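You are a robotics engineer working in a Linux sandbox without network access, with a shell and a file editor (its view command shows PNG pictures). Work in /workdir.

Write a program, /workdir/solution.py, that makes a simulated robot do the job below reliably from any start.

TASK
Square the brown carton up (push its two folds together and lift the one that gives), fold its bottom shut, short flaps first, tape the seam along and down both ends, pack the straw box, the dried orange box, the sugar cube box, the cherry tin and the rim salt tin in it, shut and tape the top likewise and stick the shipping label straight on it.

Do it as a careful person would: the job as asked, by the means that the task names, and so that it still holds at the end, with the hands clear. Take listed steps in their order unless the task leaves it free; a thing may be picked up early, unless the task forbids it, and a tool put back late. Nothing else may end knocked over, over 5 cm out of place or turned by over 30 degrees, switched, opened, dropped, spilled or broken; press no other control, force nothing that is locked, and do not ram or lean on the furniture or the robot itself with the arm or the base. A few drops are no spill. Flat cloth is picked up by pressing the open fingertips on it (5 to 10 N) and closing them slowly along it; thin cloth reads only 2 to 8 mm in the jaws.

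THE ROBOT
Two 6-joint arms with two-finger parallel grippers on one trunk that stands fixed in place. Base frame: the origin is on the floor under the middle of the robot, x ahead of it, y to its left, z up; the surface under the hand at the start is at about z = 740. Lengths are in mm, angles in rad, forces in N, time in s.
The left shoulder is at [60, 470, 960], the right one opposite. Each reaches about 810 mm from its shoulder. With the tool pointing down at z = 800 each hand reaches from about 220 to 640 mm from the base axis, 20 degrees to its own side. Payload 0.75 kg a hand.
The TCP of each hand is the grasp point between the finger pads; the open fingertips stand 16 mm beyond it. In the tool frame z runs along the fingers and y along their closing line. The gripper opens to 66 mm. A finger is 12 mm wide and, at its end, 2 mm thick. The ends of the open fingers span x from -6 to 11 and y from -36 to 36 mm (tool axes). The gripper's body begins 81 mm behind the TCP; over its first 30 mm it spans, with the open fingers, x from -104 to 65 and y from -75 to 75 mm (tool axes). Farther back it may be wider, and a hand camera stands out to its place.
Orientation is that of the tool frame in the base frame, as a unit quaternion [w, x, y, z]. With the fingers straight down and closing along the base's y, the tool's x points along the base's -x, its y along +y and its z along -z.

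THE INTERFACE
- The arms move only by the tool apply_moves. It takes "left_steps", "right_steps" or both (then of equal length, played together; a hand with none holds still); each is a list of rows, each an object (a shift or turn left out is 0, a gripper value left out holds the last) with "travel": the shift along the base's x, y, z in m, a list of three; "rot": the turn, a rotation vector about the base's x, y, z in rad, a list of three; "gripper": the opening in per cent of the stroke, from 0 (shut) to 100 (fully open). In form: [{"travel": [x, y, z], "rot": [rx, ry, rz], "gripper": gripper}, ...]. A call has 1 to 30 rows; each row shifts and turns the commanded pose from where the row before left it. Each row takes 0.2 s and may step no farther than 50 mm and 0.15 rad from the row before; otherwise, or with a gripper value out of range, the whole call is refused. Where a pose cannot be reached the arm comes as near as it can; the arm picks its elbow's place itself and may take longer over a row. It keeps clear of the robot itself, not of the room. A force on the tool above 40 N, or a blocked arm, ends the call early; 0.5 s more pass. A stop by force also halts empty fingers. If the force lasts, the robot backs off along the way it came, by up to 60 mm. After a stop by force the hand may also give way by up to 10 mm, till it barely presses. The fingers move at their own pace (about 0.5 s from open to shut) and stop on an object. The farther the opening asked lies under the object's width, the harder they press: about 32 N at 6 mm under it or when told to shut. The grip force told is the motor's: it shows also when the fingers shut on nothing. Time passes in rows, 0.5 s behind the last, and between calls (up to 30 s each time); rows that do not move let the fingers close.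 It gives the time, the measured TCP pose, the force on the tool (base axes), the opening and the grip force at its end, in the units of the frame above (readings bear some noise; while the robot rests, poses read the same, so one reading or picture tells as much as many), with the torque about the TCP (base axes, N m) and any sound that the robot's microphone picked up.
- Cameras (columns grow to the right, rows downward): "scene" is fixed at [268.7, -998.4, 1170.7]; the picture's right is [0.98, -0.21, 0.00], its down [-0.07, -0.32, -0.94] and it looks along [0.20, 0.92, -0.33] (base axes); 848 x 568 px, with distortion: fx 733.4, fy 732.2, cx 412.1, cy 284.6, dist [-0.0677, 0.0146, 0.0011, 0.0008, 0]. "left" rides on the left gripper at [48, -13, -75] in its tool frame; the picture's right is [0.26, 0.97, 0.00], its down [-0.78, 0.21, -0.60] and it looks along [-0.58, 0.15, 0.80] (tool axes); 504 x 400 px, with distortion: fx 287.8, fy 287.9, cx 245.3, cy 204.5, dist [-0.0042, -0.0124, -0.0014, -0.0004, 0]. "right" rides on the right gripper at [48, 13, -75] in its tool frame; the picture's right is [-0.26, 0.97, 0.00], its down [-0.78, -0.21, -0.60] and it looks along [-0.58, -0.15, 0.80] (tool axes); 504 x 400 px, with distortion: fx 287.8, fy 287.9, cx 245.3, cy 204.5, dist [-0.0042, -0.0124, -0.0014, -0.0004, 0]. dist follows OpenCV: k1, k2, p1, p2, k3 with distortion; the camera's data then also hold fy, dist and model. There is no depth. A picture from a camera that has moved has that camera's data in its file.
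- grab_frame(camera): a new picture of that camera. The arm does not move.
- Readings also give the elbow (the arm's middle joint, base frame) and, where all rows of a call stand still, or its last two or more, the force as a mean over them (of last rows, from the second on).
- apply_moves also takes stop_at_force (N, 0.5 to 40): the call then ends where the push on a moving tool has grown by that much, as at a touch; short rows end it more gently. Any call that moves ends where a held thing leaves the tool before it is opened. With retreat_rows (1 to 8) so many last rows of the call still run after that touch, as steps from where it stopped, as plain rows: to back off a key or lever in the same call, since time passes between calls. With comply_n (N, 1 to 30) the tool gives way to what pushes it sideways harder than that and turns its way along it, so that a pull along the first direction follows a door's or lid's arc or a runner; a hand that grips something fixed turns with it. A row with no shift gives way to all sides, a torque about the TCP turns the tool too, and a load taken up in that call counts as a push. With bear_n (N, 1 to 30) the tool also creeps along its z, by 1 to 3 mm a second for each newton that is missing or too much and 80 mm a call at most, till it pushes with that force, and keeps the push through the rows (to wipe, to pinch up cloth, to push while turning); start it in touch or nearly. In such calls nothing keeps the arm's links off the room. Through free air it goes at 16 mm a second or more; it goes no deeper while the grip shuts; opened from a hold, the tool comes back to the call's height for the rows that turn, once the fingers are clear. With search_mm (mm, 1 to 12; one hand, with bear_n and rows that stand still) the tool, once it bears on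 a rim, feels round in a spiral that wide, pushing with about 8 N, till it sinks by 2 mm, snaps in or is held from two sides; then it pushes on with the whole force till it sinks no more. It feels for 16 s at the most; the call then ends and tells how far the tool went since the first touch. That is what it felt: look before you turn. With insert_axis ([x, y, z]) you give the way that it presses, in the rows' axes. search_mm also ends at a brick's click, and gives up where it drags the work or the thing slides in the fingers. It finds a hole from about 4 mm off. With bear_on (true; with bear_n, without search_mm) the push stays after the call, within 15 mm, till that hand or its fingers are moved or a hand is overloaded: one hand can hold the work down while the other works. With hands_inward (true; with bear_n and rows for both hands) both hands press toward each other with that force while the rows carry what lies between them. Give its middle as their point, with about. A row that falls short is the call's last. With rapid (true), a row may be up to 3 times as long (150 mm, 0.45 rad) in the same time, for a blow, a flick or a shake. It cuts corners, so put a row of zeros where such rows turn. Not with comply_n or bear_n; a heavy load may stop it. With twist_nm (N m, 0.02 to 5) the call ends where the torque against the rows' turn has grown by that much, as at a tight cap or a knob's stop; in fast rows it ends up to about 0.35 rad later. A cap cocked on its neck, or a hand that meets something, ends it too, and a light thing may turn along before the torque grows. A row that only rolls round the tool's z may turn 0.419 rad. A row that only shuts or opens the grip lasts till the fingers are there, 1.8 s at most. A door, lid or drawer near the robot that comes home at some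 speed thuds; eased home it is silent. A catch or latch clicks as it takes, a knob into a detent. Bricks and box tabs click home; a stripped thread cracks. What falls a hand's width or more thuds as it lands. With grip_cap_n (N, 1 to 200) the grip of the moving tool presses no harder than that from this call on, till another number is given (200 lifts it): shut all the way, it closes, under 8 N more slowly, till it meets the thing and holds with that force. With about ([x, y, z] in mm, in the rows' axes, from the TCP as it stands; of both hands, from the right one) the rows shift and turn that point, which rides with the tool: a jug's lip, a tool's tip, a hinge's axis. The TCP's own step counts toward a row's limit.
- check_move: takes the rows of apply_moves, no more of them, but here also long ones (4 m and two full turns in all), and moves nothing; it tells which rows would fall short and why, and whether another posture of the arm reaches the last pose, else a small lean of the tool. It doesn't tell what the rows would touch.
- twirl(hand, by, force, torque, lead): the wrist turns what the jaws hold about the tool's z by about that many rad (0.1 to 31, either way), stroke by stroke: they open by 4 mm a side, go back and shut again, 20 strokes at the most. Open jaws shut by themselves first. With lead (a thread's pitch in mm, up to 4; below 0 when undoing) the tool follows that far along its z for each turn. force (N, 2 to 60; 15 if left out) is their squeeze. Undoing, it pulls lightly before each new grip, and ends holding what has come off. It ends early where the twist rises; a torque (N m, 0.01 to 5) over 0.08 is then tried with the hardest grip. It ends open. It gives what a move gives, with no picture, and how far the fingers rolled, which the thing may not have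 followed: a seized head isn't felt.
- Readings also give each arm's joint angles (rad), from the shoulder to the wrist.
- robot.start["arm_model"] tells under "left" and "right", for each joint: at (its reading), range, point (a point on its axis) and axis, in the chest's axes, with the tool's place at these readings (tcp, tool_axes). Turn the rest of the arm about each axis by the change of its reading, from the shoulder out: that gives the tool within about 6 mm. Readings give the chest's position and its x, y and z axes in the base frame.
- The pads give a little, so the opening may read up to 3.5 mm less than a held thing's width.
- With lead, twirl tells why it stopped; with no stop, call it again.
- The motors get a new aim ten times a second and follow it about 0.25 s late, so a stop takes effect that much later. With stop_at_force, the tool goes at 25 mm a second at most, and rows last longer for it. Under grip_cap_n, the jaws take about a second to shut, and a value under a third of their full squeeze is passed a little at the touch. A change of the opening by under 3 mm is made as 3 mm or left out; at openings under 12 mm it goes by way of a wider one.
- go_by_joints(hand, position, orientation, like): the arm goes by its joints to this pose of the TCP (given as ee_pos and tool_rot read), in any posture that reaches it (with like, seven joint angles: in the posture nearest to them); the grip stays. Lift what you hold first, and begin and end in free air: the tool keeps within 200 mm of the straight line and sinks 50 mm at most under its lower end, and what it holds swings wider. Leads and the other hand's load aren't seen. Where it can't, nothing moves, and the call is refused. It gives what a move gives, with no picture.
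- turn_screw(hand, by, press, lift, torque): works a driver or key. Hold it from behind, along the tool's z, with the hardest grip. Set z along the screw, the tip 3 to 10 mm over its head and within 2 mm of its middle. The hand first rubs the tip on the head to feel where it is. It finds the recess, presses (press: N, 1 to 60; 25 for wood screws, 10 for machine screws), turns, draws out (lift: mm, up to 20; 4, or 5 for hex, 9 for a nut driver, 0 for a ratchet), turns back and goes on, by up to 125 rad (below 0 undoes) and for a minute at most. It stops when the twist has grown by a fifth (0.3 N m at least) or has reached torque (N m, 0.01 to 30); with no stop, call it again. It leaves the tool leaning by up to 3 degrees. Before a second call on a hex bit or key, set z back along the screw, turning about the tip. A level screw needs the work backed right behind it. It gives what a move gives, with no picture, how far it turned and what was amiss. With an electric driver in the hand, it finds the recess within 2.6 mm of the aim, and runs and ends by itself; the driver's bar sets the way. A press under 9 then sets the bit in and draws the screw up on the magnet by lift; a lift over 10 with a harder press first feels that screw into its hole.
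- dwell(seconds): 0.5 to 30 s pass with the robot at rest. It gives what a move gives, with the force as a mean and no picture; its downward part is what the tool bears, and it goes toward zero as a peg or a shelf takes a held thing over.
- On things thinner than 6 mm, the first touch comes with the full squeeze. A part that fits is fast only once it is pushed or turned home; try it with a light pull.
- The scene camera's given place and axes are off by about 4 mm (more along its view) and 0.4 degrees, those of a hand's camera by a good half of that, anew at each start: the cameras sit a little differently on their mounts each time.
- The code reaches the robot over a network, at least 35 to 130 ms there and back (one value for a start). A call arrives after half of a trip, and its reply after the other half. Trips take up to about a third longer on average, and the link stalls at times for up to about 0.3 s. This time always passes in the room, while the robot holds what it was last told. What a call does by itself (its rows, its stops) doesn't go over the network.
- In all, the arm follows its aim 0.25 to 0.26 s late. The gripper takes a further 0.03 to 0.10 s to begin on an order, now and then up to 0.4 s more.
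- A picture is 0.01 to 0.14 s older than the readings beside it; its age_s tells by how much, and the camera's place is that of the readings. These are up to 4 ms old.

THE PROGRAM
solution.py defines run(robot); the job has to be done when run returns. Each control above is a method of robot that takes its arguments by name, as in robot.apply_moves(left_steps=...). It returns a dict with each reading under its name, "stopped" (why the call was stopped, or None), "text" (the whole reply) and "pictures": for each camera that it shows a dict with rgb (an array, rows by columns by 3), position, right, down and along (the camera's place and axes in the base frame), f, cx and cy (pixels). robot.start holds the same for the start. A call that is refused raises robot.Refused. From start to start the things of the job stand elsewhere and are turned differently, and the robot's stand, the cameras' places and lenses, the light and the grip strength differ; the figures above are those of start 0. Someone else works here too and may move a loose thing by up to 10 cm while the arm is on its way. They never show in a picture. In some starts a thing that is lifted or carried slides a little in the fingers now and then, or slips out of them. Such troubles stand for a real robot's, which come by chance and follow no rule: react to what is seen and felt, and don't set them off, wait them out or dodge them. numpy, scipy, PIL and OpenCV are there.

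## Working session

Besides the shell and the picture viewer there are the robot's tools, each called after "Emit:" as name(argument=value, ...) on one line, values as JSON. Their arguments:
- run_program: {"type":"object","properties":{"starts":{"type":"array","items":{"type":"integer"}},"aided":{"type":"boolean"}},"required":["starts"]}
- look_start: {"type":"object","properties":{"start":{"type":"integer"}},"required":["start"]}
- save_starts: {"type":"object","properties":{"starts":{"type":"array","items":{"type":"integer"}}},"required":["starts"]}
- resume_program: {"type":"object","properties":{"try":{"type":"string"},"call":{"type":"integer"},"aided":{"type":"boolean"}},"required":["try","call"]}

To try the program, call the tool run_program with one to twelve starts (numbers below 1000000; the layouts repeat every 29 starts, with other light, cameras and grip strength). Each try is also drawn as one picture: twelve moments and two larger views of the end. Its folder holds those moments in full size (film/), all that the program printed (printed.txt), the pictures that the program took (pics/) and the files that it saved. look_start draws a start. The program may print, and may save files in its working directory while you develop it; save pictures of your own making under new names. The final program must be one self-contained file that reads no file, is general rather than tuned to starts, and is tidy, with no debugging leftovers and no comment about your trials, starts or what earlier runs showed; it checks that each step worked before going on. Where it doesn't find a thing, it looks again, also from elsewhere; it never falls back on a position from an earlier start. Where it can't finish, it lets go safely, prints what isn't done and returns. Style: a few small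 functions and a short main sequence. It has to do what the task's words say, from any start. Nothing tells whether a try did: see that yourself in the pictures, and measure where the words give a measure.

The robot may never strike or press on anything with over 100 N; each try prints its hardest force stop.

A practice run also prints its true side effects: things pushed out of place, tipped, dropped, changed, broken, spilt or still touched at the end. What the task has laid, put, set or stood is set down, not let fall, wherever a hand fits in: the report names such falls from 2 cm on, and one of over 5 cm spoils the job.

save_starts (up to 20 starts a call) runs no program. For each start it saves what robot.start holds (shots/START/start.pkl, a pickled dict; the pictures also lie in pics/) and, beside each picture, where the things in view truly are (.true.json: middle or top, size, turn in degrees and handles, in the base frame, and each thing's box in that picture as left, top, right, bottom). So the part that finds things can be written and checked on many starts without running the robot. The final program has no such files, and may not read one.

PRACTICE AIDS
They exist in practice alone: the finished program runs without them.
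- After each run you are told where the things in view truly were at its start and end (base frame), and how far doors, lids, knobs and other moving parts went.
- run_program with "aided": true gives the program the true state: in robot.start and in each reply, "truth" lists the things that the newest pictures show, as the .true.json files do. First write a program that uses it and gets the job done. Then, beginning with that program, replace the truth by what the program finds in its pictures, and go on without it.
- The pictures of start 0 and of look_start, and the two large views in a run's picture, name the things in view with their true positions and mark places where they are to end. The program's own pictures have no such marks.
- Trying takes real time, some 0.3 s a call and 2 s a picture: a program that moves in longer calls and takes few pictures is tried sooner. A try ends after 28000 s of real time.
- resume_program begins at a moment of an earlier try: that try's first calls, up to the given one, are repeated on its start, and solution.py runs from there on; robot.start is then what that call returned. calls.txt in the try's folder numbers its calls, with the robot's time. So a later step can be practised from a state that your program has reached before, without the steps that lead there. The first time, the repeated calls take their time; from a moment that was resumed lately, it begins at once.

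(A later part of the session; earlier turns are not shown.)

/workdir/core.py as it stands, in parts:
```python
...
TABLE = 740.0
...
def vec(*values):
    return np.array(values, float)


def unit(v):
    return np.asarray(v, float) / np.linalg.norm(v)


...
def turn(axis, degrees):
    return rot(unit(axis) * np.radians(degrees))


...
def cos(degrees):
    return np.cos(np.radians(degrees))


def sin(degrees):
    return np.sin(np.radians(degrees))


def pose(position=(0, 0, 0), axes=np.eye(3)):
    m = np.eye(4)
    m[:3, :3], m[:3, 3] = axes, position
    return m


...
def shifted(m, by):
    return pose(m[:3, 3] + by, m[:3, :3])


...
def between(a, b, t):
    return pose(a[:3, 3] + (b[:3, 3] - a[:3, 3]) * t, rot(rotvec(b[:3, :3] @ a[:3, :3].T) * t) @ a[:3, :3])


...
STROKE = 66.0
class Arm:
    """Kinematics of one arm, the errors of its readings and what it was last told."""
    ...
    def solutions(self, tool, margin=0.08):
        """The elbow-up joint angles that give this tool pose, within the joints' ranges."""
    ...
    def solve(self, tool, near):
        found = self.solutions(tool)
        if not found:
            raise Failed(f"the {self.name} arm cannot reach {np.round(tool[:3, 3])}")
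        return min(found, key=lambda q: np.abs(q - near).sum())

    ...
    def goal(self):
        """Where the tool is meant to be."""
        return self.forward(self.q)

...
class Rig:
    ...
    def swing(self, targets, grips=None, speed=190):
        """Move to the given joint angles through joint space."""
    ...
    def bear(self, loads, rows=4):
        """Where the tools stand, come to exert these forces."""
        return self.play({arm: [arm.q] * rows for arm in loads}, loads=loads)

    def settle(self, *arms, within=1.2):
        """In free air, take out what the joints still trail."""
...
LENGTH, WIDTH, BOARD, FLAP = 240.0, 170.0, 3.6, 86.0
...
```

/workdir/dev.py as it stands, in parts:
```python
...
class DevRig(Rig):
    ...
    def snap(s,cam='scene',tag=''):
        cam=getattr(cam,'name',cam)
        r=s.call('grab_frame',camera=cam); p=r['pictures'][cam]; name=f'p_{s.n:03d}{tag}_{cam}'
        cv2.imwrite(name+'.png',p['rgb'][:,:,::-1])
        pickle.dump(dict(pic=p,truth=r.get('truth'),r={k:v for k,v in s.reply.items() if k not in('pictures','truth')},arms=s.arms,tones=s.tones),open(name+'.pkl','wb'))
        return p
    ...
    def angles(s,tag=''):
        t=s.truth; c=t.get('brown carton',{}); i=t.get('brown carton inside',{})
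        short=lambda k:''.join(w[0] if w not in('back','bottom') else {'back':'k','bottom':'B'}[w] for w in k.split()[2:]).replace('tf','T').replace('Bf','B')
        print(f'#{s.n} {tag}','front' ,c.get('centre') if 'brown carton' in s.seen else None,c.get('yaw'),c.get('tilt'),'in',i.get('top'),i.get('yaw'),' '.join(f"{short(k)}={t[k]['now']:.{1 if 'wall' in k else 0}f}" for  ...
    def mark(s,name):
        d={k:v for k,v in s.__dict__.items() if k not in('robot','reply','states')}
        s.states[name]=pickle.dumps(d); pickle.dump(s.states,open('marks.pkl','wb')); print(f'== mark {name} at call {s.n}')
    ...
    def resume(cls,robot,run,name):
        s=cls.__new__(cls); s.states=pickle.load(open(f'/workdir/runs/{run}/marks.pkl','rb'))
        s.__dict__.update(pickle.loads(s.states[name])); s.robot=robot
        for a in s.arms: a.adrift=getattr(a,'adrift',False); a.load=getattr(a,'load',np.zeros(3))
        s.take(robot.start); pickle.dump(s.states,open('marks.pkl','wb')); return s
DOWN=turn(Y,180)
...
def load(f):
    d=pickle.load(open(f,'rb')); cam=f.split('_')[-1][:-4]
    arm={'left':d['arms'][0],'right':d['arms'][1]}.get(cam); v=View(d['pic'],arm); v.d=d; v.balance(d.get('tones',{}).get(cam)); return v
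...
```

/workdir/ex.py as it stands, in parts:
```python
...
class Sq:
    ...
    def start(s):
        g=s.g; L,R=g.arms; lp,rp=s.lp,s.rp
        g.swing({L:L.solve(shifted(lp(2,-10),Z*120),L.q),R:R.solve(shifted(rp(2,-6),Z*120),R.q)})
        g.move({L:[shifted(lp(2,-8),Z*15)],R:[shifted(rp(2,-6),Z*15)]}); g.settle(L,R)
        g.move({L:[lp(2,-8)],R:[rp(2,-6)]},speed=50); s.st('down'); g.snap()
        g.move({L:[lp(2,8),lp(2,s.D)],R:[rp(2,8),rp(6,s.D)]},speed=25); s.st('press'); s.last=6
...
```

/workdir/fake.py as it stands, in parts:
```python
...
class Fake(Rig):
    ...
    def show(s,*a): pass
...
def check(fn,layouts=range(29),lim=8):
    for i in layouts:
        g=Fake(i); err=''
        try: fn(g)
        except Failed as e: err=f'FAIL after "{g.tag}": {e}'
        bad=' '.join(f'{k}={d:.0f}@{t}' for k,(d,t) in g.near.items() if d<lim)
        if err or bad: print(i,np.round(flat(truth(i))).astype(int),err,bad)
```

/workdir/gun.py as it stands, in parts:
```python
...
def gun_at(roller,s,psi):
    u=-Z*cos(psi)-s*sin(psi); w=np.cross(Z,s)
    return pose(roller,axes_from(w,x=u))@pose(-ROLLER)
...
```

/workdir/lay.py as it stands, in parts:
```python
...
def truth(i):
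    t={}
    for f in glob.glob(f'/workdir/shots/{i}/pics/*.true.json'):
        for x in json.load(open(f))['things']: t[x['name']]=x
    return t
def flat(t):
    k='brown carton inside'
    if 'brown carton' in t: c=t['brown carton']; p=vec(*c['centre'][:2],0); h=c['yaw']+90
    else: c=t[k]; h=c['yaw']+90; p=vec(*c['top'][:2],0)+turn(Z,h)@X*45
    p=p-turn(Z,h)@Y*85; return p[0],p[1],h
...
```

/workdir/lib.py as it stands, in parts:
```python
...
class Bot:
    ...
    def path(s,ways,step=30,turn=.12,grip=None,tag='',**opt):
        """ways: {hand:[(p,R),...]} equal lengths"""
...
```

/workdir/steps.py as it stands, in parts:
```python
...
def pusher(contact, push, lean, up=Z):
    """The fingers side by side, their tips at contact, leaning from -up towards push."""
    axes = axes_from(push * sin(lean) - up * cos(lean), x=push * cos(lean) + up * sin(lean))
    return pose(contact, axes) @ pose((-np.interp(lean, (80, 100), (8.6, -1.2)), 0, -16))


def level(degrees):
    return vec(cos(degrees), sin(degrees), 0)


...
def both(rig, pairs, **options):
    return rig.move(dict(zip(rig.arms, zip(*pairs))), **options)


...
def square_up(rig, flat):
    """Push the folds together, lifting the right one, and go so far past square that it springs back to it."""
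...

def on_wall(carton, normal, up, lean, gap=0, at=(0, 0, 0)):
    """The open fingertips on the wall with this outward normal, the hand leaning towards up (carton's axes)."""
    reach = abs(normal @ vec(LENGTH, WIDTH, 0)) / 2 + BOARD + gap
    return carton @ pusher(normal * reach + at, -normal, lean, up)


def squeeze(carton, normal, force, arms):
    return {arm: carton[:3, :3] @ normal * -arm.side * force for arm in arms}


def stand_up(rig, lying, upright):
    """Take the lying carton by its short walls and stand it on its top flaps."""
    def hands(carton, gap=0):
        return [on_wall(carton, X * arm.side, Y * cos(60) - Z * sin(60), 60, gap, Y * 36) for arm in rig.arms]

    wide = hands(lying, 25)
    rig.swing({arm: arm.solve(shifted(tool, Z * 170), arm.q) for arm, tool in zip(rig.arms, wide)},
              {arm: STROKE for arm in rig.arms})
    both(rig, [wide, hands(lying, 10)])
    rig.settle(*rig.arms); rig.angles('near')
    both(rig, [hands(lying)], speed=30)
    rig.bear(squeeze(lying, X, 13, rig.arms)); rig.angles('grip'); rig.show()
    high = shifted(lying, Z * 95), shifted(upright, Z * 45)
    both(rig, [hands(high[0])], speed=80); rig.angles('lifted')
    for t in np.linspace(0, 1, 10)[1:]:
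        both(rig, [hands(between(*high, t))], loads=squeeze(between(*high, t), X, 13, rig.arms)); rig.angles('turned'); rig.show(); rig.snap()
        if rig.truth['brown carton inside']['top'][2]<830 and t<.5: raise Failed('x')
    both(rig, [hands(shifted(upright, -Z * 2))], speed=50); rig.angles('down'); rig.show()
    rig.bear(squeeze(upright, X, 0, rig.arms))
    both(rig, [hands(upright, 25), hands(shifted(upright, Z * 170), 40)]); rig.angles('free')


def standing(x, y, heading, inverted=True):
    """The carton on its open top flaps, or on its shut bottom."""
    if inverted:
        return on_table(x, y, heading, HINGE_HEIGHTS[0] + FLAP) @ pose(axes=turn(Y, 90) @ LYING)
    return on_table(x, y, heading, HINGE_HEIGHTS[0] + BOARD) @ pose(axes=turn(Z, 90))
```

```bash
cd /workdir && cat > t3.py <<'EOF'
import pickle,sys,numpy as np
np.set_printoptions(suppress=True,linewidth=200,precision=2)
f=open(f'runs/{sys.argv[1]}_start0/load.pkl','rb')
try:
    while 1:
        d=pickle.load(f); print(' | '.join(f'{n[0]} dq{np.round(np.degrees(t-q),1)} F{np.round(F)} T{T}' for n,q,t,s,F,T in d))
except EOFError: pass
EOF
python t3.py 053; echo; python t3.py 051; cat runs/053_start0/calls.txt | tail -9; ls runs/053_start0/film
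```

```text
l dq[ 0.1 -0.1  0.6  0.7  0.3 -0.7] F[ 8. -4. -2.] T[-0.07  0.   -0.23] | r dq[-0.1 -0.1  0.4  0.4  0.5 -0.7] F[10.  2. -0.] T[-0.05  0.    0.15]
l dq[ 0.1 -0.1  0.6  0.7  0.3 -0.7] F[ 9. -3. -2.] T[-0.05  0.03 -0.25] | r dq[-0.1 -0.   0.2  0.2  0.5 -0.3] F[10.  2. -2.] T[-0.21 -0.04 -0.14]
l dq[-0.1 -0.1  0.2 -0.4  0.4  0.4] F[-6.  5.  4.] T[-0.17 -0.04 -0.17] | r dq[-0.  -0.3  0.5  0.2  0.4 -0. ] F[-7. -3.  4.] T[ 0.14 -0.04  0.16]
l dq[ 0.   0.3 -0.2  0.2  0.4 -0.3] F[-6.  5.  3.] T[-0.17 -0.04 -0.15] | r dq[ 0.1 -0.  -0.   0.1 -0.2 -0.1] F[-7. -2.  3.] T[-0.1   0.05 -0.11]
l dq[-0.2  0.1 -0.  -0.2  0.6 -0.1] F[-7.  6.  5.] T[-0.19 -0.09 -0.22] | r dq[-0.3  0.2 -0.3 -0.6  0.  -0.1] F[-8. -3.  4.] T[ 0.15 -0.05  0.15]
l dq[ 0.   0.1 -0.3  0.3 -0.2 -0.2] F[-7. 18.  3.] T[-0.14 -0.03 -0.28] | r dq[-0.1  0.2 -0.3  0.2 -0.1 -0.5] F[ -6. -16.   4.] T[-0.08  0.01  0.09]
l dq[ 2.   0.1 -0.4  0.7  0.5 -0.6] F[ 1. -1. -6.] T[-0.21  0.02 -0.17] | r dq[ 1.9  0.   0.1  1.   0.5 -0.9] F[-0. -2. -5.] T[ 0.18 -0.02  0.09]
l dq[ 2.  -0.2 -0.2  0.7  0.3 -0.4] F[-4.  0. -2.] T[ 0.16 -0.01  0.28] | r dq[ 2.1 -0.3 -0.   0.8  0.5 -0.7] F[-6. -2. -1.] T[0.14 0.01 0.08]

l dq[ 0.3 -0.   0.   0.1 -0.1 -0.6] F[-2. 15. -7.] T[-0.15 -0.16 -0.21] | r dq[-0.3 -0.2  0.2  0.5  0.3 -0.4] F[ -2. -16.  -6.] T[ 0.07 -0.01  0.18]
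l dq[ 0.2 -0.  -0.1 -0.5 -0.3  0.1] F[ 0. 14. -8.] T[-0.21 -0.07 -0.18] | r dq[-0.3 -0.3 -0.   0.1  0.1  0.3] F[ -1. -16.  -7.] T[ 0.23 -0.01  0.09]
l dq[ 0.1  0.  -0.  -0.1 -0.  -0.3] F[-2. 14. -7.] T[-0.02 -0.09 -0.15] | r dq[-0.3 -0.2  0.2  0.4  0.4 -0.3] F[ -1. -15.  -5.] T[ 0.12 -0.05  0.15]
l dq[-0.1 -0.1 -0.3 -0.9 -0.   0.4] F[-1. 14. -7.] T[-0.2  -0.03 -0.17] | r dq[-0.2 -0.2  0.1  0.1  0.2  0.2] F[ -2. -14.  -6.] T[ 0.24 -0.07  0.09]
l dq[-0.1 -0.1 -0.3 -0.4  0.1 -0.1] F[-2. 14. -7.] T[-0.14 -0.17 -0.09] | r dq[-0.2 -0.3  0.   0.1  0.5 -0.1] F[ -4. -13.  -4.] T[0.02 0.06 0.07]
l dq[-0.1 -0.1 -0.3 -0.6  0.3  0.2] F[-3. 15. -6.] T[-0.11 -0.1  -0.16] | r dq[-0.1 -0.3  0.2  0.4 -0.1 -0.3] F[ -3. -14.  -4.] T[0.02 0.02 0.11]
l dq[-0.1 -0.2 -0.2 -0.2  0.2 -0.4] F[-2. 14. -6.] T[-0.17 -0.17 -0.2 ] | r dq[-0.1 -0.3  0.2  0.4  0.3 -0.5] F[ -5. -13.  -4.] T[-0.1   0.13 -0.04]
l dq[ 1.3 -0.2 -0.6 -0.9  0.4  0.7] F[-2.  1. -4.] T[0.18 0.02 0.25] | r dq[ 1.3 -0.4 -0.2 -0.2  0.4 -0.2] F[-4.  0. -3.] T[-0.14  0.06 -0.21]
64 149.2 s grab_frame
65 155.9 s apply_moves
66 157.1 s apply_moves
67 159.5 s apply_moves
68 160.5 s apply_moves
69 161.5 s apply_moves
70 163.0 s apply_moves
71 164.8 s apply_moves
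72 165.6 s apply_moves
00_149s.png
01_149s.png
02_149s.png
03_149s.png
04_149s.png
05_157s.png
06_157s.png
07_166s.png
08_166s.png
09_166s.png
10_166s.png
11_166s.png
```

```bash
cd /workdir && cat > solution.py <<'EOF'
import sys; sys.path.insert(0,'/workdir')
from dev import *
from steps import *
def run(robot):
    rig=g=DevRig.resume(robot,'047_start0','square'); L,R=g.arms
    lying=g.mem['C0']
    first=True
    for roll,lean in ((45,70),(60,50),(45,60),(30,72),(60,60),(70,45),(80,45),(20,50)):
        def hands(carton, gap=0):
            return [on_wall(carton, X * arm.side, Y * cos(roll) - Z * sin(roll), lean, gap, Y * 30) for arm in rig.arms]
        try:
            wide = hands(lying, 25)
            if first: rig.swing({arm: arm.solve(shifted(tool, Z * 170), arm.q) for arm, tool in zip(rig.arms, wide)},{arm: STROKE for arm in rig.arms})
            first=False
            both(rig, [wide, hands(lying, 10)])
        except Failed as e: print(roll,lean,e); continue
        rig.settle(*rig.arms)
        both(rig, [hands(lying)], speed=30)
        rig.bear(squeeze(lying, X, 13, rig.arms))
        both(rig, [hands(shifted(lying,Z*20))], speed=60); rig.angles(f'{roll} {lean} {np.round(L.goal[2,:3],2)} q{np.round(L.q[3:],1)}')
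        both(rig, [hands(lying)], speed=60)
        rig.bear(squeeze(lying, X, 0, rig.arms))
        both(rig, [wide])
EOF
```

```text
(no output)
```

Emit:
resume_program(try="047_start0", call=64, aided=true)

```text
start 0: the program ran to its end; ended at 257 s after 78 calls; force stops 0; side effects: none; picture: runs/054_start0/film.png
truly, at the start (base frame, mm): brown carton middle [475.0, 35.0, 742.0], turned -90.0 degrees; straw box middle [310.0, 156.0, 753.0], turned -89.0 degrees; brown carton inside top [430.0, 35.0, 828.0], turned -90.0 degrees; dried orange box middle [402.0, 339.0, 757.0], turned -90.0 degrees; sugar cube box middle [507.0, 465.0, 755.0], turned -127.0 degrees; cherry tin middle [587.0, 300.0, 760.0], turned 159.0 degrees; rim salt tin middle [646.0, 207.0, 754.0], turned -94.0 degrees; shipping label middle [565.0, -505.0, 815.0], turned -90.0 degrees; brown carton left bottom flap middle [385.0, 70.0, 749.0], turned to 0.0 degrees (shut 90.0, open 0.0); brown carton left wall middle [475.0, 70.0, 749.0], turned to 2.0 degrees (shut 90.0, open 0.0); brown carton front bottom flap middle [381.0, 35.0, 742.0], turned to 0.0 degrees (shut 90.0, open 0.0); brown carton back bottom flap middle [381.0, -135.0, 752.0], turned to 0.0 degrees (shut 90.0, open 0.0); brown carton right bottom flap middle [385.0, -170.0, 745.0], turned to -0.0 degrees (shut 90.0, open 0.0); brown carton left top flap middle [565.0, 70.0, 749.0], turned to 0.0 degrees (shut 90.0, open 0.0); brown carton back wall middle [475.0, -135.0, 752.0], turned to 178.0 degrees (shut 90.0, open 0.0); brown carton front top flap middle [569.0, 35.0, 742.0], turned to 0.0 degrees (shut 90.0, open 0.0)
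truly, at the end (base frame, mm): straw box middle [302.0, 263.0, 753.0], turned -92.0 degrees; brown carton inside top [370.0, 72.0, 828.0], turned -91.0 degrees; dried orange box middle [402.0, 339.0, 757.0], turned -90.0 degrees; sugar cube box middle [507.0, 465.0, 755.0], turned -127.0 degrees; cherry tin middle [587.0, 300.0, 760.0], turned 159.0 degrees; rim salt tin middle [646.0, 207.0, 754.0], turned -94.0 degrees; shipping label middle [565.0, -505.0, 815.0], turned -90.0 degrees; brown carton left top flap middle [506.0, 108.0, 769.0], turned to 0.2 degrees (shut 90.0, open 0.0); brown carton back top flap middle [506.0, -94.0, 792.0], turned to 0.5 degrees (shut 90.0, open 0.0); brown carton right top flap middle [501.0, -133.0, 765.0], turned to 0.1 degrees (shut 90.0, open 0.0); brown carton right wall middle [411.0, -132.0, 765.0], turned to 15.9 degrees (shut 90.0, open 0.0); brown carton left wall middle [416.0, 110.0, 769.0], turned to 15.9 degrees (shut 90.0, open 0.0); red tape gun middle [521.0, -357.0, 769.0], turned 5.0 degrees; brown carton back wall middle [412.0, -93.0, 792.0], turned to 164.1 degrees (shut 90.0, open 0.0); brown carton right bottom flap middle [321.0, -130.0, 765.0], turned to -0.1 degrees (shut 90.0, open 0.0); brown carton back bottom flap middle [318.0, -91.0, 792.0], turned to 0.1 degrees (shut 90.0, open 0.0)
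truly, parts that move: brown carton left bottom flap turns from 90 (shut) to 0 (open) degrees: 0 at the start, 0 to 2.3 on the way, 0.6 at the end; brown carton left wall turns from 90 (shut) to 0 (open) degrees: 2 at the start, 2 to 94.2 on the way, 15.9 at the end; brown carton front bottom flap turns from 90 (shut) to 0 (open) degrees: 0 at the start, 0 to 1.3 on the way, 0.2 at the end; brown carton back bottom flap turns from 90 (shut) to 0 (open) degrees: 0 at the start, 0 to 0.1 on the way, 0.1 at the end; brown carton right bottom flap turns from 90 (shut) to 0 (open) degrees: -0 at the start, -0.1 to 1.5 on the way, -0.1 at the end; brown carton left top flap turns from 90 (shut) to 0 (open) degrees: 0 at the start, 0 to 0.5 on the way, 0.2 at the end; brown carton back wall turns from 90 (shut) to 0 (open) degrees: 178 at the start, 85.8 to 178 on the way, 164.1 at the end; brown carton front top flap turns from 90 (shut) to 0 (open) degrees: 0 at the start, 0 to 1.2 on the way, 0.1 at the end
#71 45 70 [ 0.66 -0.71 -0.24] q[ 2.   0.9 -0.2] front [475.0, -70.0, 760.0] -92.0 1 in [430.0, -65.0, 828.0] -93.0 fT=1 lw=91.2 rw=91.2
#79 60 50 [ 0.38 -0.87 -0.32] q[ 2.7  0.6 -0.9] front [474.0, -67.0, 742.0] -91.0 0 in [430.0, -65.0, 828.0] -93.0 fT=1 lw=90.4 rw=90.4
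#89 45 60 [ 0.61 -0.71 -0.35] q[ 2.1  0.7 -0.2] front [475.0, -67.0, 742.0] -90.0 0 in [430.0, -65.0, 828.0] -93.0 fT=1 lw=90.2 rw=90.2
#99 30 72 [ 0.82 -0.5  -0.27] q[1.9 0.9 0.2] front [471.0, -72.0, 753.0] -92.0 2 in [430.0, -65.0, 828.0] -93.0 fT=1 lw=94.0 rw=94.0
#109 60 60 [ 0.43 -0.87 -0.25] q[ 2.4  0.8 -0.7] front [474.0, -67.0, 758.0] -91.0 2 in [430.0, -65.0, 828.0] -93.0 lw=88.5 rw=88.5
  #115 >> ['left hand out of reach, approached as far as the arm can: row 1 (row 1: joint 4 at its end (1 is at the shoulder); short by 4.0 mm and 0.035 rad)']
#118 70 45 [ 0.24 -0.94 -0.24] q[-0.1 -0.7  1.9] front [499.0, -69.0, 804.0] -74.0 11 in [470.0, -93.0, 894.0] -74.0 lB=2 lw=82.3 rw=82.3
#128 80 45 [ 0.12 -0.98 -0.12] q[-0.1 -0.9  1.7] front [466.0, -27.0, 742.0] -70.0 0 in [470.0, -93.0, 894.0] -74.0 fB=1 lB=1 lw=84.8 rB=1 rw=84.8
  #135 >> ['left hand out of reach, approached as far as the arm can: row 1 (row 1: joint 4 at its end (1 is at the shoulder); short by 37.0 mm and 0.157 rad)']
#139 20 50 [ 0.72 -0.34 -0.6 ] q[1.3 0.6 0.9] front [418.0, 48.0, 796.0] -96.0 27 in [377.0, 92.0, 873.0] -96.0 lw=6.4 rw=6.4
```

```bash
cd /workdir
cat fake.py; cat t1.py; cat gun.py; cat lay.py
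```

```text
"""offline reach + collision check"""
from lay import *
def boxpts(lo,hi,n=(3,3,2)): return np.stack(np.meshgrid(*[np.linspace(a,b,k) for a,b,k in zip(lo,hi,n)],indexing='ij'),-1).reshape(-1,3)
def handpts(w):
    P=[boxpts((-22,-75,-105),(22,75,-78),(2,7,2)),boxpts((45,-30,-97),(65,30,-75),(2,3,2)),boxpts((-104,-25,-140),(-55,25,-97),(3,3,3)),boxpts((-30,-30,-200),(30,30,-105),(2,2,4))]
    for s in(1,-1):
        for z,xs,t in((16,(-1.2,8.6),2),(-6,(-7,12.9),11.7),(-28,(-17,20),17),(-50,(-27,27),20),(-78,(-27,27),20)):
            P.append([(x,s*(w/2+y),z) for x in xs for y in(0,t)])
    return np.vstack(P)
def sd(P,M,size):
    q=np.abs(apply(inverse(M),P))-np.array(size)/2
    return np.linalg.norm(np.maximum(q,0),axis=-1)+np.minimum(q.max(-1),0)
def obstacles(i):
    t=truth(i); F=on_table(*flat(t)); O={}
    for k,v in t.items():
        if 'carton' in k or 'label' in k or 'gun' in k: continue
        O[k]=(pose(v['centre'],turn(Z,v['yaw'])),v['size'])
    l=t['shipping label']; M=pose(l['centre'],turn(Z,l['yaw']+90))
    O['label']=(M,(114,76,2)); O['feeder']=(M@pose((26,0,-38)),(106,100,74))
    G=F@pose((39,-313,29),turn(Z,5))
    if os.path.exists('/workdir/guns.pkl'):
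        g=pickle.load(open('/workdir/guns.pkl','rb')).get(i)
        if g is not None: G=pose(g['centre'],turn(Z,g['yaw']))
    O['roll']=(G@pose((36.5,9.5,0)),(100,100,58)); O['handle']=(G@pose((-88,-17,0)),(130,20,36)); O['nose']=(G@pose((115,-35,0)),(80,56,58))
    O['platform']=(pose((32,0,683)),(300,1600,300)); O['table']=(pose((600,0,690)),(700,2000,100))
    O['leaflet']=(F@pose((215+45,-50,120),turn(Y,22)),(4,330,260))
    return O,F,G
class Fake(Rig):
    def __init__(s,i):
        s.i=i; s.O,s.F,s.G=obstacles(i); s.left,s.right=s.arms=Arm('left',1),Arm('right',-1); s.mem={}; s.tag=''; s.near={}; s.skip=set(); s.worst={}; s.held={}
        for a in s.arms: a.q=a.read=parked(a); a.w=66
    def angles(s,tag=''): s.tag=tag or s.tag
    def show(s,*a): pass
    def snap(s,*a,**k): pass
    def mark(s,*a): pass
    def call(s,*a,**k): pass
    def settle(s,*a,**k): pass
    def jump(s,arm,q): arm.q=arm.read=q
    def width(s,arm): return arm.w
    def body(s,arm):
        T,pts,_=arm.chain(arm.q); sh,el,wr=pts[0],pts[2],pts[3]
        H=apply(T,handpts(arm.w)); A=np.vstack([np.linspace(wr,el,7),np.linspace(el,sh,6)[1:4]])
        if arm in s.held: H=np.vstack([H,apply(T,s.held[arm])])
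        return np.vstack([H,A]),np.r_[np.zeros(len(H)),np.full(len(A),38)]
    def note(s,k,d):
        if d<s.near.get(k,(1e9,))[0]: s.near[k]=(d,s.tag)
    def play(s,tracks,grips=None,loads=None,**o):
        for a,w in (grips or {}).items(): a.w=w
        for i in range(max(map(len,tracks.values()))):
            for a,tr in tracks.items():
                q=tr[min(i,len(tr)-1)]; s.note(a.name[0]+'-jointstep',15-np.abs(q-a.q).max()*30); a.q=a.read=q
                P,r=s.body(a)
                for k,(M,size) in s.O.items():
                    if k not in s.skip: s.note(a.name[0]+'-'+k,(sd(P,M,size)-r).min()+(10 if k=='table' else 0))
                s.note(a.name[0]+'-reach',605-np.linalg.norm(a.chain(q)[1][3]-a.shoulder))
                s.note(a.name[0]+'-range',np.degrees(min((q-LOW).min(),(HIGH-q).min())))
            (P,r),(Q,u)=s.body(s.left),s.body(s.right)
            s.note('arms',(np.linalg.norm(P[:,None]-Q,axis=2)-r[:,None]-u).min()-8)
        return True
def check(fn,layouts=range(29),lim=8):
    for i in layouts:
        g=Fake(i); err=''
        try: fn(g)
        except Failed as e: err=f'FAIL after "{g.tag}": {e}'
        bad=' '.join(f'{k}={d:.0f}@{t}' for k,(d,t) in g.near.items() if d<lim)
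        if err or bad: print(i,np.round(flat(truth(i))).astype(int),err,bad)
from fake import *
from steps import *
def fn(g):
    C=square_up(g,g.F); g.near={}
    x,y,h=flat(truth(g.i)); stand_up(g,C,standing(x,y-30,h))
check(fn)
from ex import *
ROLLER=vec(142,-50,0)
def gun_at(roller,s,psi):
    u=-Z*cos(psi)-s*sin(psi); w=np.cross(Z,s)
    return pose(roller,axes_from(w,x=u))@pose(-ROLLER)
def take_gun(g,G,u=-44,lean=0):
    R=g.right; H=pose((u,-17,-2),turn(Y,-lean)@DOWN); t=G@H
    g.swing({R:R.solve(shifted(t,Z*150),R.q)},{R:44}); g.go(R,shifted(t,Z*40)); g.settle(R); g.go(R,t,speed=50); g.settle(R); g.grip(R,0); g.show('grip',R)
    g.go(R,shifted(t,Z*30),speed=40); g.show('lift',R)
    return H
def gs(g,tag=''):
    t=g.truth['red tape gun']; print(g.n,tag,'gun',t['centre'],t['yaw'],t['tilt'],t.get('handles'),'red tape gun' in g.seen,[k for k in g.seen if 'tape' in k and 'gun' not in k])
from dev import *
import json,glob
def truth(i):
    t={}
    for f in glob.glob(f'/workdir/shots/{i}/pics/*.true.json'):
        for x in json.load(open(f))['things']: t[x['name']]=x
    return t
def flat(t):
    k='brown carton inside'
    if 'brown carton' in t: c=t['brown carton']; p=vec(*c['centre'][:2],0); h=c['yaw']+90
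    else: c=t[k]; h=c['yaw']+90; p=vec(*c['top'][:2],0)+turn(Z,h)@X*45
    p=p-turn(Z,h)@Y*85; return p[0],p[1],h
if __name__=='__main__':
  W=np.full((5*330,6*330,3),255,np.uint8)
  for i in range(29):
    t=truth(i); x,y,h=flat(t); im=W[(i//6)*330:(i//6+1)*330,(i%6)*330:(i%6+1)*330]
    px=lambda p:np.round(np.stack([165-p[...,1]/4.4,300-(p[...,0]-100)/3.2*.727-60],-1)).astype(np.int32)
    def rect(x,y,h,a,b,col): cv2.polylines(im,[px(apply(on_table(x,y,h),[(-a/2,-b/2,0),(a/2,-b/2,0),(a/2,b/2,0),(-a/2,b/2,0)]))],True,col,1)
    rect(x,y,h,274,410,(0,90,160)); rect(100,0,0,164,1400,(90,90,90))
    for k,v in t.items():
        if 'carton' not in k and 'size' in v and 'centre' in v: rect(*v['centre'][:2],v['yaw'],*v['size'][:2],(0,0,255) if 'gun' in k else (200,0,0) if 'label' in k else (0,130,0))
    cv2.circle(im,tuple(px(vec(450,0,0))),2,(0,0,0),-1); cv2.putText(im,f'{i}: {x:.0f},{y:.0f},{h:.0f}',(5,40),0,.55,(0,0,0),1)
  cv2.imwrite('v/lay.png',np.vstack([W[r*330+20:r*330+240] for r in range(5)]))
```

```bash
cd /workdir && python - <<'EOF'
s=open('steps.py').read()
a=s.index('def on_wall'); b=s.index('def standing')
new='''def on_wall(carton, normal, up, lean, gap=0, at=(0, 0, 0)):
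    """The open fingertips on the wall with this outward normal, the hand leaning towards up (carton's axes)."""
    reach = abs(normal @ vec(LENGTH, WIDTH, 0)) / 2 + BOARD + gap
    return carton @ pusher(normal * reach + at, -normal, lean, up)


def turn_over(rig, start, end, normal, at, via=()):
    """Press the carton between both hands, which hold only when nearly level, and set it down as end."""
    up = unit(between(start, via[0], 1)[2, :3] if via else start[2, :3] + end[2, :3])

    def hands(carton, gap=0):
        return [on_wall(carton, normal * arm.side, up, 77, gap, at) for arm in rig.arms]

    def squeeze(carton, force):
        return {arm: carton[:3, :3] @ normal * -arm.side * force for arm in rig.arms}

    def raised(carton):
        return shifted(carton, Z * (TABLE + 180 - carton[2, 3]))

    wide = hands(start, 25)
    rig.swing({arm: arm.solve(shifted(tool, Z * 150), arm.q) for arm, tool in zip(rig.arms, wide)},
              {arm: STROKE for arm in rig.arms}); rig.angles('above')
    both(rig, [wide, hands(start, 10)])
    rig.settle(*rig.arms); rig.angles('near')
    both(rig, [hands(start)], speed=30)
    rig.bear(squeeze(start, 13)); rig.angles('grip'); rig.show()
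    both(rig, [hands(raised(start))], speed=80); rig.angles('lifted')
    for a, b in zip((start, *via), (*via, end)):
        both(rig, [hands(between(raised(a), raised(b), t)) for t in np.linspace(0, 1, 10)[1:]], loads=squeeze(b, 13))
        rig.angles('turned'); rig.show()
    both(rig, [hands(shifted(end, -Z * 2))], speed=50); rig.angles('down'); rig.show()
    rig.bear(squeeze(end, 0))
    both(rig, [hands(end, 25), [shifted(tool, Z * 170) for tool in hands(end, 40)]]); rig.angles('free')


'''
open('steps.py','w').write(s[:a]+new+s[b:])
EOF
cat > t1.py <<'EOF'
from fake import *
from steps import *
import copy
S={}
for i in range(29):
    g=Fake(i); C=square_up(g,g.F); S[i]=C,[a.q for a in g.arms]
for H in (0,15,30,40):
    print('heading',H)
    def fn(g):
        C,qs=S[g.i]
        for a,q in zip(g.arms,qs): a.q=a.read=q
        x,y,h=flat(truth(g.i)); turn_over(g,C,standing(x,y*.5,H),X,vec(0,45,-10))
    check(fn,lim=3)
EOF
python t1.py
```

```text
heading 0
0 [475 -50   0]  r-roll=-2@above
1 [458  40   5]  r-roll=-2@near
2 [475   0   0]  r-roll=-2@above
3 [425   0   0]  r-roll=-2@near
4 [466 -99   2]  r-roll=-2@above
5 [378  64  15]  r-roll=-2@near
6 [ 421 -137   13]  r-roll=2@above
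7 [375   0   0]  r-roll=-2@near
8 [425   0   0]  r-roll=-2@near
9 [525 100   0]  r-roll=-2@near
10 [425   0   0]  r-roll=-2@near
11 [396 -64  27]  l-jointstep=-76@lifted r-roll=-2@above
12 [ 461 -132  -15]  r-roll=2@above
13 [443 -10  16]  r-roll=-2@near
14 [475 -50   0]  r-roll=-2@above
15 [475 -50   0]  r-roll=-2@above
16 [391 -27  -3]  r-roll=-2@above
17 [422  30 -18]  r-roll=-2@near
18 [475 -50   0]  r-roll=-2@above
19 [ 375 -100    0]  r-roll=-2@above
20 [475 -50   0]  r-roll=-2@above
21 [404 -31   0]  r-roll=-2@above
22 [383 -20  -1]  r-roll=-2@near
23 [434 -36  10]  r-roll=-2@above
24 [397  30   3]  r-roll=-2@near
25 [435  43  15]  r-roll=-2@near
26 [384 -67 -14]  r-roll=-2@above
27 [425   0   0]  r-roll=-2@near
28 [385 -13   7]  r-roll=-2@above
heading 15
0 [475 -50   0] FAIL after "lifted": the right arm cannot reach [ 552. -151.  927.] r-roll=-2@above
1 [458  40   5] FAIL after "turned": the right arm cannot reach [ 535. -105.  909.] r-roll=-2@near
2 [475   0   0] FAIL after "lifted": the right arm cannot reach [ 552. -126.  927.] r-roll=-2@above
3 [425   0   0]  r-roll=-2@near
4 [466 -99   2] FAIL after "turned": the right arm cannot reach [ 543. -175.  882.] r-roll=-2@above
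5 [378  64  15]  r-roll=-2@near
6 [ 421 -137   13]  r-roll=2@above
7 [375   0   0]  r-roll=-2@near
8 [425   0   0]  r-roll=-2@near
9 [525 100   0] FAIL after "lifted": the right arm cannot reach [582. -93. 953.] r-roll=-2@near
10 [425   0   0]  r-roll=-2@near
11 [396 -64  27]  l-jointstep=-77@lifted r-roll=-2@above
12 [ 461 -132  -15]  r-roll=2@above
13 [443 -10  16]  r-roll=-2@near
14 [475 -50   0] FAIL after "lifted": the right arm cannot reach [ 552. -151.  927.] r-roll=-2@above
15 [475 -50   0] FAIL after "lifted": the right arm cannot reach [ 552. -151.  927.] r-roll=-2@above
16 [391 -27  -3]  r-roll=-2@above
17 [422  30 -18]  r-roll=-2@near
18 [475 -50   0] FAIL after "lifted": the right arm cannot reach [ 552. -151.  927.] r-roll=-2@above
19 [ 375 -100    0]  r-roll=-2@above
20 [475 -50   0] FAIL after "lifted": the right arm cannot reach [ 552. -151.  927.] r-roll=-2@above
21 [404 -31   0]  r-roll=-2@above
22 [383 -20  -1]  r-roll=-2@near
23 [434 -36  10]  r-roll=-2@above
24 [397  30   3]  r-roll=-2@near
25 [435  43  15]  r-roll=-2@near
26 [384 -67 -14]  r-roll=-2@above
27 [425   0   0]  r-roll=-2@near
28 [385 -13   7]  r-roll=-2@above
heading 30
0 [475 -50   0] FAIL after "lifted": the right arm cannot reach [ 558. -156.  957.] r-roll=-2@above
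1 [458  40   5] FAIL after "lifted": the right arm cannot reach [ 546. -113.  955.] r-roll=-2@near
2 [475   0   0] FAIL after "lifted": the right arm cannot reach [ 558. -138.  957.] r-roll=-2@above
3 [425   0   0] FAIL after "lifted": the right arm cannot reach [ 522. -120.  943.] r-roll=-2@near
4 [466 -99   2] FAIL after "lifted": the right arm cannot reach [ 553. -169.  953.] r-roll=-2@above
5 [378  64  15] FAIL after "lifted": the right arm cannot reach [483. -75. 933.] r-roll=-2@near
6 [ 421 -137   13] FAIL after "lifted": the right arm cannot reach [ 524. -174.  934.] r-roll=2@above
7 [375   0   0] FAIL after "turned": the right arm cannot reach [ 482. -101.  918.] r-roll=-2@near
8 [425   0   0] FAIL after "lifted": the right arm cannot reach [ 522. -120.  943.] r-roll=-2@near
9 [525 100   0] FAIL after "lifted": the right arm cannot reach [582. -94. 970.] r-roll=-2@near
10 [425   0   0] FAIL after "lifted": the right arm cannot reach [ 522. -120.  943.] r-roll=-2@near
11 [396 -64  27] FAIL after "lifted": the right arm cannot reach [ 502. -136.  929.] r-roll=-2@above
12 [ 461 -132  -15] FAIL after "lifted": the right arm cannot reach [ 555. -180.  947.] r-roll=2@above
13 [443 -10  16] FAIL after "lifted": the right arm cannot reach [ 543. -141.  950.] r-roll=-2@near
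14 [475 -50   0] FAIL after "lifted": the right arm cannot reach [ 558. -156.  957.] r-roll=-2@above
15 [475 -50   0] FAIL after "lifted": the right arm cannot reach [ 558. -156.  957.] r-roll=-2@above
16 [391 -27  -3] FAIL after "lifted": the right arm cannot reach [ 497. -115.  927.] r-roll=-2@above
17 [422  30 -18] FAIL after "lifted": the right arm cannot reach [ 515. -101.  943.] r-roll=-2@near
18 [475 -50   0] FAIL after "lifted": the right arm cannot reach [ 558. -156.  957.] r-roll=-2@above
19 [ 375 -100    0] FAIL after "down": the right arm cannot reach [ 494. -173.  884.] r-roll=-2@above
20 [475 -50   0] FAIL after "lifted": the right arm cannot reach [ 558. -156.  957.] r-roll=-2@above
21 [404 -31   0] FAIL after "lifted": the right arm cannot reach [ 508. -121.  931.] r-roll=-2@above
22 [383 -20  -1] FAIL after "lifted": the right arm cannot reach [ 489. -111.  927.] r-roll=-2@near
23 [434 -36  10] FAIL after "lifted": the right arm cannot reach [ 532. -139.  944.] r-roll=-2@above
24 [397  30   3] FAIL after "lifted": the right arm cannot reach [500. -95. 935.] r-roll=-2@near
25 [435  43  15] FAIL after "lifted": the right arm cannot reach [ 533. -108.  951.] r-roll=-2@near
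26 [384 -67 -14] FAIL after "turned": the right arm cannot reach [ 491. -135.  909.] r-roll=-2@above r-leaflet=-20@lifted
27 [425   0   0] FAIL after "lifted": the right arm cannot reach [ 522. -120.  943.] r-roll=-2@near
28 [385 -13   7] FAIL after "lifted": the right arm cannot reach [ 492. -108.  927.] r-roll=-2@above
heading 40
0 [475 -50   0] FAIL after "lifted": the right arm cannot reach [ 562. -152.  967.] r-roll=-2@above
1 [458  40   5] FAIL after "lifted": the right arm cannot reach [ 548. -116.  967.] r-roll=-2@near
2 [475   0   0] FAIL after "lifted": the right arm cannot reach [ 557. -142.  969.] r-roll=-2@above
3 [425   0   0] FAIL after "lifted": the right arm cannot reach [ 525. -120.  957.] r-roll=-2@near
4 [466 -99   2] FAIL after "lifted": the right arm cannot reach [ 554. -167.  966.] r-roll=-2@above
5 [378  64  15] FAIL after "lifted": the right arm cannot reach [491. -77. 952.] r-roll=-2@near
6 [ 421 -137   13] FAIL after "lifted": the right arm cannot reach [ 525. -171.  953.] r-roll=2@above
7 [375   0   0] FAIL after "lifted": the right arm cannot reach [ 487. -105.  946.] r-roll=-2@near
8 [425   0   0] FAIL after "lifted": the right arm cannot reach [ 525. -120.  957.] r-roll=-2@near
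9 [525 100   0] FAIL after "lifted": the right arm cannot reach [580. -95. 976.] r-roll=-2@near
10 [425   0   0] FAIL after "lifted": the right arm cannot reach [ 525. -120.  957.] r-roll=-2@near
11 [396 -64  27] FAIL after "lifted": the left arm cannot reach [343.  67. 951.] r-roll=-2@above
12 [ 461 -132  -15] FAIL after "lifted": the right arm cannot reach [ 557. -177.  963.] r-roll=2@above
13 [443 -10  16] FAIL after "lifted": the right arm cannot reach [ 546. -150.  964.] r-roll=-2@near
14 [475 -50   0] FAIL after "lifted": the right arm cannot reach [ 562. -152.  967.] r-roll=-2@above
15 [475 -50   0] FAIL after "lifted": the right arm cannot reach [ 562. -152.  967.] r-roll=-2@above
16 [391 -27  -3] FAIL after "lifted": the right arm cannot reach [ 501. -116.  946.] r-roll=-2@above
17 [422  30 -18] FAIL after "lifted": the right arm cannot reach [ 514. -102.  960.] r-roll=-2@near
18 [475 -50   0] FAIL after "lifted": the right arm cannot reach [ 562. -152.  967.] r-roll=-2@above
19 [ 375 -100    0] FAIL after "lifted": the right arm cannot reach [ 493. -139.  936.] r-roll=-2@above
20 [475 -50   0] FAIL after "lifted": the right arm cannot reach [ 562. -152.  967.] r-roll=-2@above
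21 [404 -31   0] FAIL after "lifted": the right arm cannot reach [ 509. -127.  954.] r-roll=-2@above
22 [383 -20  -1] FAIL after "lifted": the right arm cannot reach [ 494. -114.  946.] r-roll=-2@near
23 [434 -36  10] FAIL after "lifted": the right arm cannot reach [ 535. -144.  960.] r-roll=-2@above
24 [397  30   3] FAIL after "lifted": the right arm cannot reach [504. -97. 953.] r-roll=-2@near
25 [435  43  15] FAIL after "lifted": the right arm cannot reach [ 536. -112.  964.] r-roll=-2@near
26 [384 -67 -14] FAIL after "lifted": the right arm cannot reach [ 497. -129.  944.] r-roll=-2@above
27 [425   0   0] FAIL after "lifted": the right arm cannot reach [ 525. -120.  957.] r-roll=-2@near
28 [385 -13   7] FAIL after "lifted": the right arm cannot reach [ 497. -115.  948.] r-roll=-2@above
```

```bash
cd /workdir && python - <<'EOF'
s=open('fake.py').read()
a=s.index('def check(')
s=s[:a]+'''def check(fn,layouts=range(29),lim=8,quiet=False):
    B={}
    for i in layouts:
        g=Fake(i)
        try: fn(g)
        except Failed as e: B.setdefault(f'FAIL@{g.tag}:{str(e)[:14]}',[]).append(str(i))
        for k,(d,t) in g.near.items():
            if d<lim: B.setdefault(f'{k}@{t}',[]).append(f'{i}:{d:.0f}')
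    if not quiet:
        for k,v in B.items(): print('  ',k,' '.join(v[:12]),f'(+{len(v)-12})' if len(v)>12 else '')
    return B
'''
open('fake.py','w').write(s)
EOF
cat > t2.py <<'EOF'
from fake import *
from steps import *
from gun import gun_at
R=Arm('right',-1)
def ok(x,y,h,ztop,beta,sg):
    s=sg*level(h+90); c=vec(x,y,ztop); H=pose((-44,-17,-2),turn(Y,-beta)@DOWN)
    path=[(c-s*160-Z*50,-10),(c-s*136-Z*50,0),(c-s*136+Z*40,0),(c+Z*12,20),(c+s*124+Z*12,45),(c+s*136-Z*50,55),(c+s*150-Z*55,15),(c+s*150+Z*40,15)]
    for br in(1,-1):
        q=None
        for p,psi in path:
            S=[k for k in R.solutions(gun_at(p,s,psi)@H,.15) if k[4]*br>.25]
            if not S or (q is not None and np.abs(S[0]-q).max()>1.8): break
            q=S[0]
        else: return '+' if br>0 else '-'
    return '.'
for ztop in (932,846):
  print('ztop',ztop,' columns heading -30..90 step 15 ; blocks beta -20,0,20,40')
  for sg in (1,-1):
    for x,y in((380,-100),(380,0),(380,60),(450,-100),(450,0),(450,60),(500,0)):
        print(sg,x,y,'  '.join(''.join(ok(x,y,h,ztop,b,sg) for h in range(-30,91,15)) for b in(-20,0,20,40)))
EOF
python t2.py
cat > solution.py <<'EOF'
import sys; sys.path.insert(0,'/workdir')
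from dev import *
from steps import *
def run(robot):
    g=DevRig.resume(robot,'047_start0','square'); L,R=g.arms
    U=standing(445,-50,5); g.mem['U']=U
    turn_over(g,g.mem['C0'],U,X,vec(0,45,-10)); g.snap(); g.angles(); g.mark('stood')
EOF
```

```text
ztop 932  columns heading -30..90 step 15 ; blocks beta -20,0,20,40
1 380 -100 ...+...++  ...+....+  .........  .........
1 380 0 .........  .........  .........  .........
1 380 60 .........  .........  .........  .........
1 450 -100 .......+.  .........  .........  .........
1 450 0 .........  .........  .........  .........
1 450 60 .........  .........  .........  .........
1 500 0 .........  .........  .........  .........
-1 380 -100 .........  .........  .........  .........
-1 380 0 .........  .........  .........  .........
-1 380 60 .........  .........  .........  .........
-1 450 -100 .........  .........  .........  .........
-1 450 0 .........  .........  .........  .........
-1 450 60 .........  .........  .........  .........
-1 500 0 .........  .........  .........  .........
ztop 846  columns heading -30..90 step 15 ; blocks beta -20,0,20,40
1 380 -100 ...+...+.  ........+  .........  .........
1 380 0 .........  .........  .........  .........
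1 380 60 .........  .........  .........  .........
1 450 -100 .........  .........  .........  .........
1 450 0 .........  .........  .........  .........
1 450 60 .........  .........  .........  .........
1 500 0 .........  .........  .........  .........
-1 380 -100 .........  .........  .........  .........
-1 380 0 .........  .........  .........  .........
-1 380 60 .........  .........  .........  .........
-1 450 -100 .........  .........  .........  .........
-1 450 0 .........  .........  .........  .........
-1 450 60 .........  .........  .........  .........
-1 500 0 .........  .........  .........  .........
```

Emit:
resume_program(try="047_start0", call=64, aided=true)

```text
start 0: the program ran to its end; ended at 178 s after 14 calls; force stops 0; side effects: none; picture: runs/055_start0/film.png
truly, at the start (base frame, mm): brown carton middle [475.0, 35.0, 742.0], turned -90.0 degrees; straw box middle [310.0, 156.0, 753.0], turned -89.0 degrees; brown carton inside top [430.0, 35.0, 828.0], turned -90.0 degrees; dried orange box middle [402.0, 339.0, 757.0], turned -90.0 degrees; sugar cube box middle [507.0, 465.0, 755.0], turned -127.0 degrees; cherry tin middle [587.0, 300.0, 760.0], turned 159.0 degrees; rim salt tin middle [646.0, 207.0, 754.0], turned -94.0 degrees; shipping label middle [565.0, -505.0, 815.0], turned -90.0 degrees; brown carton left bottom flap middle [385.0, 70.0, 749.0], turned to 0.0 degrees (shut 90.0, open 0.0); brown carton left wall middle [475.0, 70.0, 749.0], turned to 2.0 degrees (shut 90.0, open 0.0); brown carton front bottom flap middle [381.0, 35.0, 742.0], turned to 0.0 degrees (shut 90.0, open 0.0); brown carton back bottom flap middle [381.0, -135.0, 752.0], turned to 0.0 degrees (shut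 90.0, open 0.0); brown carton right bottom flap middle [385.0, -170.0, 745.0], turned to -0.0 degrees (shut 90.0, open 0.0); brown carton left top flap middle [565.0, 70.0, 749.0], turned to 0.0 degrees (shut 90.0, open 0.0); brown carton back wall middle [475.0, -135.0, 752.0], turned to 178.0 degrees (shut 90.0, open 0.0); brown carton front top flap middle [569.0, 35.0, 742.0], turned to 0.0 degrees (shut 90.0, open 0.0)
truly, at the end (base frame, mm): brown carton middle [354.0, -59.0, 876.0], turned -84.0 degrees; straw box middle [310.0, 156.0, 753.0], turned -89.0 degrees; sugar cube box middle [507.0, 465.0, 755.0], turned -127.0 degrees; cherry tin middle [587.0, 300.0, 760.0], turned 159.0 degrees; rim salt tin middle [646.0, 207.0, 754.0], turned -94.0 degrees; shipping label middle [565.0, -505.0, 815.0], turned -90.0 degrees; brown carton right bottom flap middle [453.0, -172.0, 966.0], turned to 0.0 degrees (shut 90.0, open 0.0); brown carton left bottom flap middle [428.0, 71.0, 966.0], turned to -0.0 degrees (shut 90.0, open 0.0); brown carton left wall middle [428.0, 71.0, 876.0], turned to 89.8 degrees (shut 90.0, open 0.0); brown carton right wall middle [453.0, -172.0, 876.0], turned to 89.8 degrees (shut 90.0, open 0.0); brown carton back bottom flap middle [527.0, -42.0, 970.0], turned to 0.0 degrees (shut 90.0, open 0.0); brown carton front bottom flap middle [354.0, -59.0, 970.0], turned to 0.0 degrees (shut 90.0, open 0.0); brown carton back wall middle [527.0, -42.0, 876.0], turned to 90.2 degrees (shut 90.0, open 0.0); brown carton left top flap middle [428.0, 71.0, 787.0], turned to -0.0 degrees (shut 90.0, open 0.0); brown carton right top flap middle [453.0, -172.0, 787.0], turned to 0.0 degrees (shut 90.0, open 0.0); red tape gun middle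 [514.0, -363.0, 769.0], turned 5.0 degrees
truly, parts that move: brown carton left bottom flap turns from 90 (shut) to 0 (open) degrees: 0 at the start, 0 to 0 on the way, -0 at the end; brown carton left wall turns from 90 (shut) to 0 (open) degrees: 2 at the start, 2 to 94.1 on the way, 89.8 at the end; brown carton front bottom flap turns from 90 (shut) to 0 (open) degrees: 0 at the start, 0 to 0 on the way, 0 at the end; brown carton back bottom flap turns from 90 (shut) to 0 (open) degrees: 0 at the start, 0 to 0 on the way, 0 at the end; brown carton right bottom flap turns from 90 (shut) to 0 (open) degrees: -0 at the start, -0 to -0 on the way, 0 at the end; brown carton left top flap turns from 90 (shut) to 0 (open) degrees: 0 at the start, 0 to 0 on the way, -0 at the end; brown carton back wall turns from 90 (shut) to 0 (open) degrees: 178 at the start, 85.9 to 178 on the way, 90.2 at the end; brown carton front top flap turns from 90 (shut) to 0 (open) degrees: 0 at the start, 0 to 1 on the way, 1 at the end
#66 above front [474.0, -67.0, 742.0] -93.0 0 in [430.0, -65.0, 828.0] -93.0 lw=94.1 rw=94.1
#70 near front [474.0, -67.0, 742.0] -93.0 0 in [430.0, -65.0, 828.0] -93.0 lw=93.7 rw=93.7
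#72 grip front [475.0, -71.0, 742.0] -92.0 0 in [430.0, -65.0, 828.0] -93.0 fT=1 lw=91.6 rw=91.6
#72  l p[475  74 873] e[ 1.9 -0.   3. ] er[-0.4 -0.2  0.2] F[-7 19  5] w65.9 q[ 0.5  0.8  1.7  2.   1.1 -0.2]
#72  r p[ 475 -209  870] e[ 2.5 -1.6 -0.1] er[-0.1  0.2 -0.7] F[ -6 -16   4] w65.9 q[ 0.2  0.7  1.9  1.8  1.3 -0.3]
#73 lifted front [471.0, -71.0, 830.0] -92.0 2 in [427.0, -67.0, 917.0] -92.0 fT=1 lw=90.3 rw=90.3
#74 turned front [352.0, -63.0, 922.0] -84.0 89 in [438.0, -52.0, 967.0] -84.0 fT=1 lw=90.4 rw=90.4
#74  l p[474  93 929] e[-0.6 -1.5  2.8] er[-0.2 -0.4 -0.3] F[-8 14  2] w65.9 q[0.4 0.7 1.6 1.7 1.3 1.7]
#74  r p[ 498 -189  927] e[-0.4 -2.1 -0.1] er[ 0.  -0.4 -0.2] F[-10 -16   2] w65.9 q[0.2 0.8 1.4 1.5 1.5 1.7]
#75 down front [353.0, -61.0, 880.0] -84.0 90 in [439.0, -51.0, 924.0] -84.0 lw=90.3 rw=90.3
#75  l p[475  94 887] e[ 0.7 -0.6  5.4] er[-0.5 -0.2 -0.1] F[-8 14  4] w65.9 q[0.4 0.8 1.6 1.7 1.3 1.6]
#75  r p[ 499 -188  883] e[ 0.5 -0.9  1.5] er[ 0.   0.1 -0.2] F[-10 -16   4] w65.9 q[0.2 0.9 1.4 1.5 1.5 1.6]
#77 free front [354.0, -59.0, 876.0] -84.0 90 in [440.0, -50.0, 921.0] -84.0 lw=89.8 rw=89.8
#78  front [354.0, -59.0, 876.0] -84.0 90 in [440.0, -50.0, 921.0] -84.0 lw=89.8 rw=89.8
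== mark stood at call 78
```

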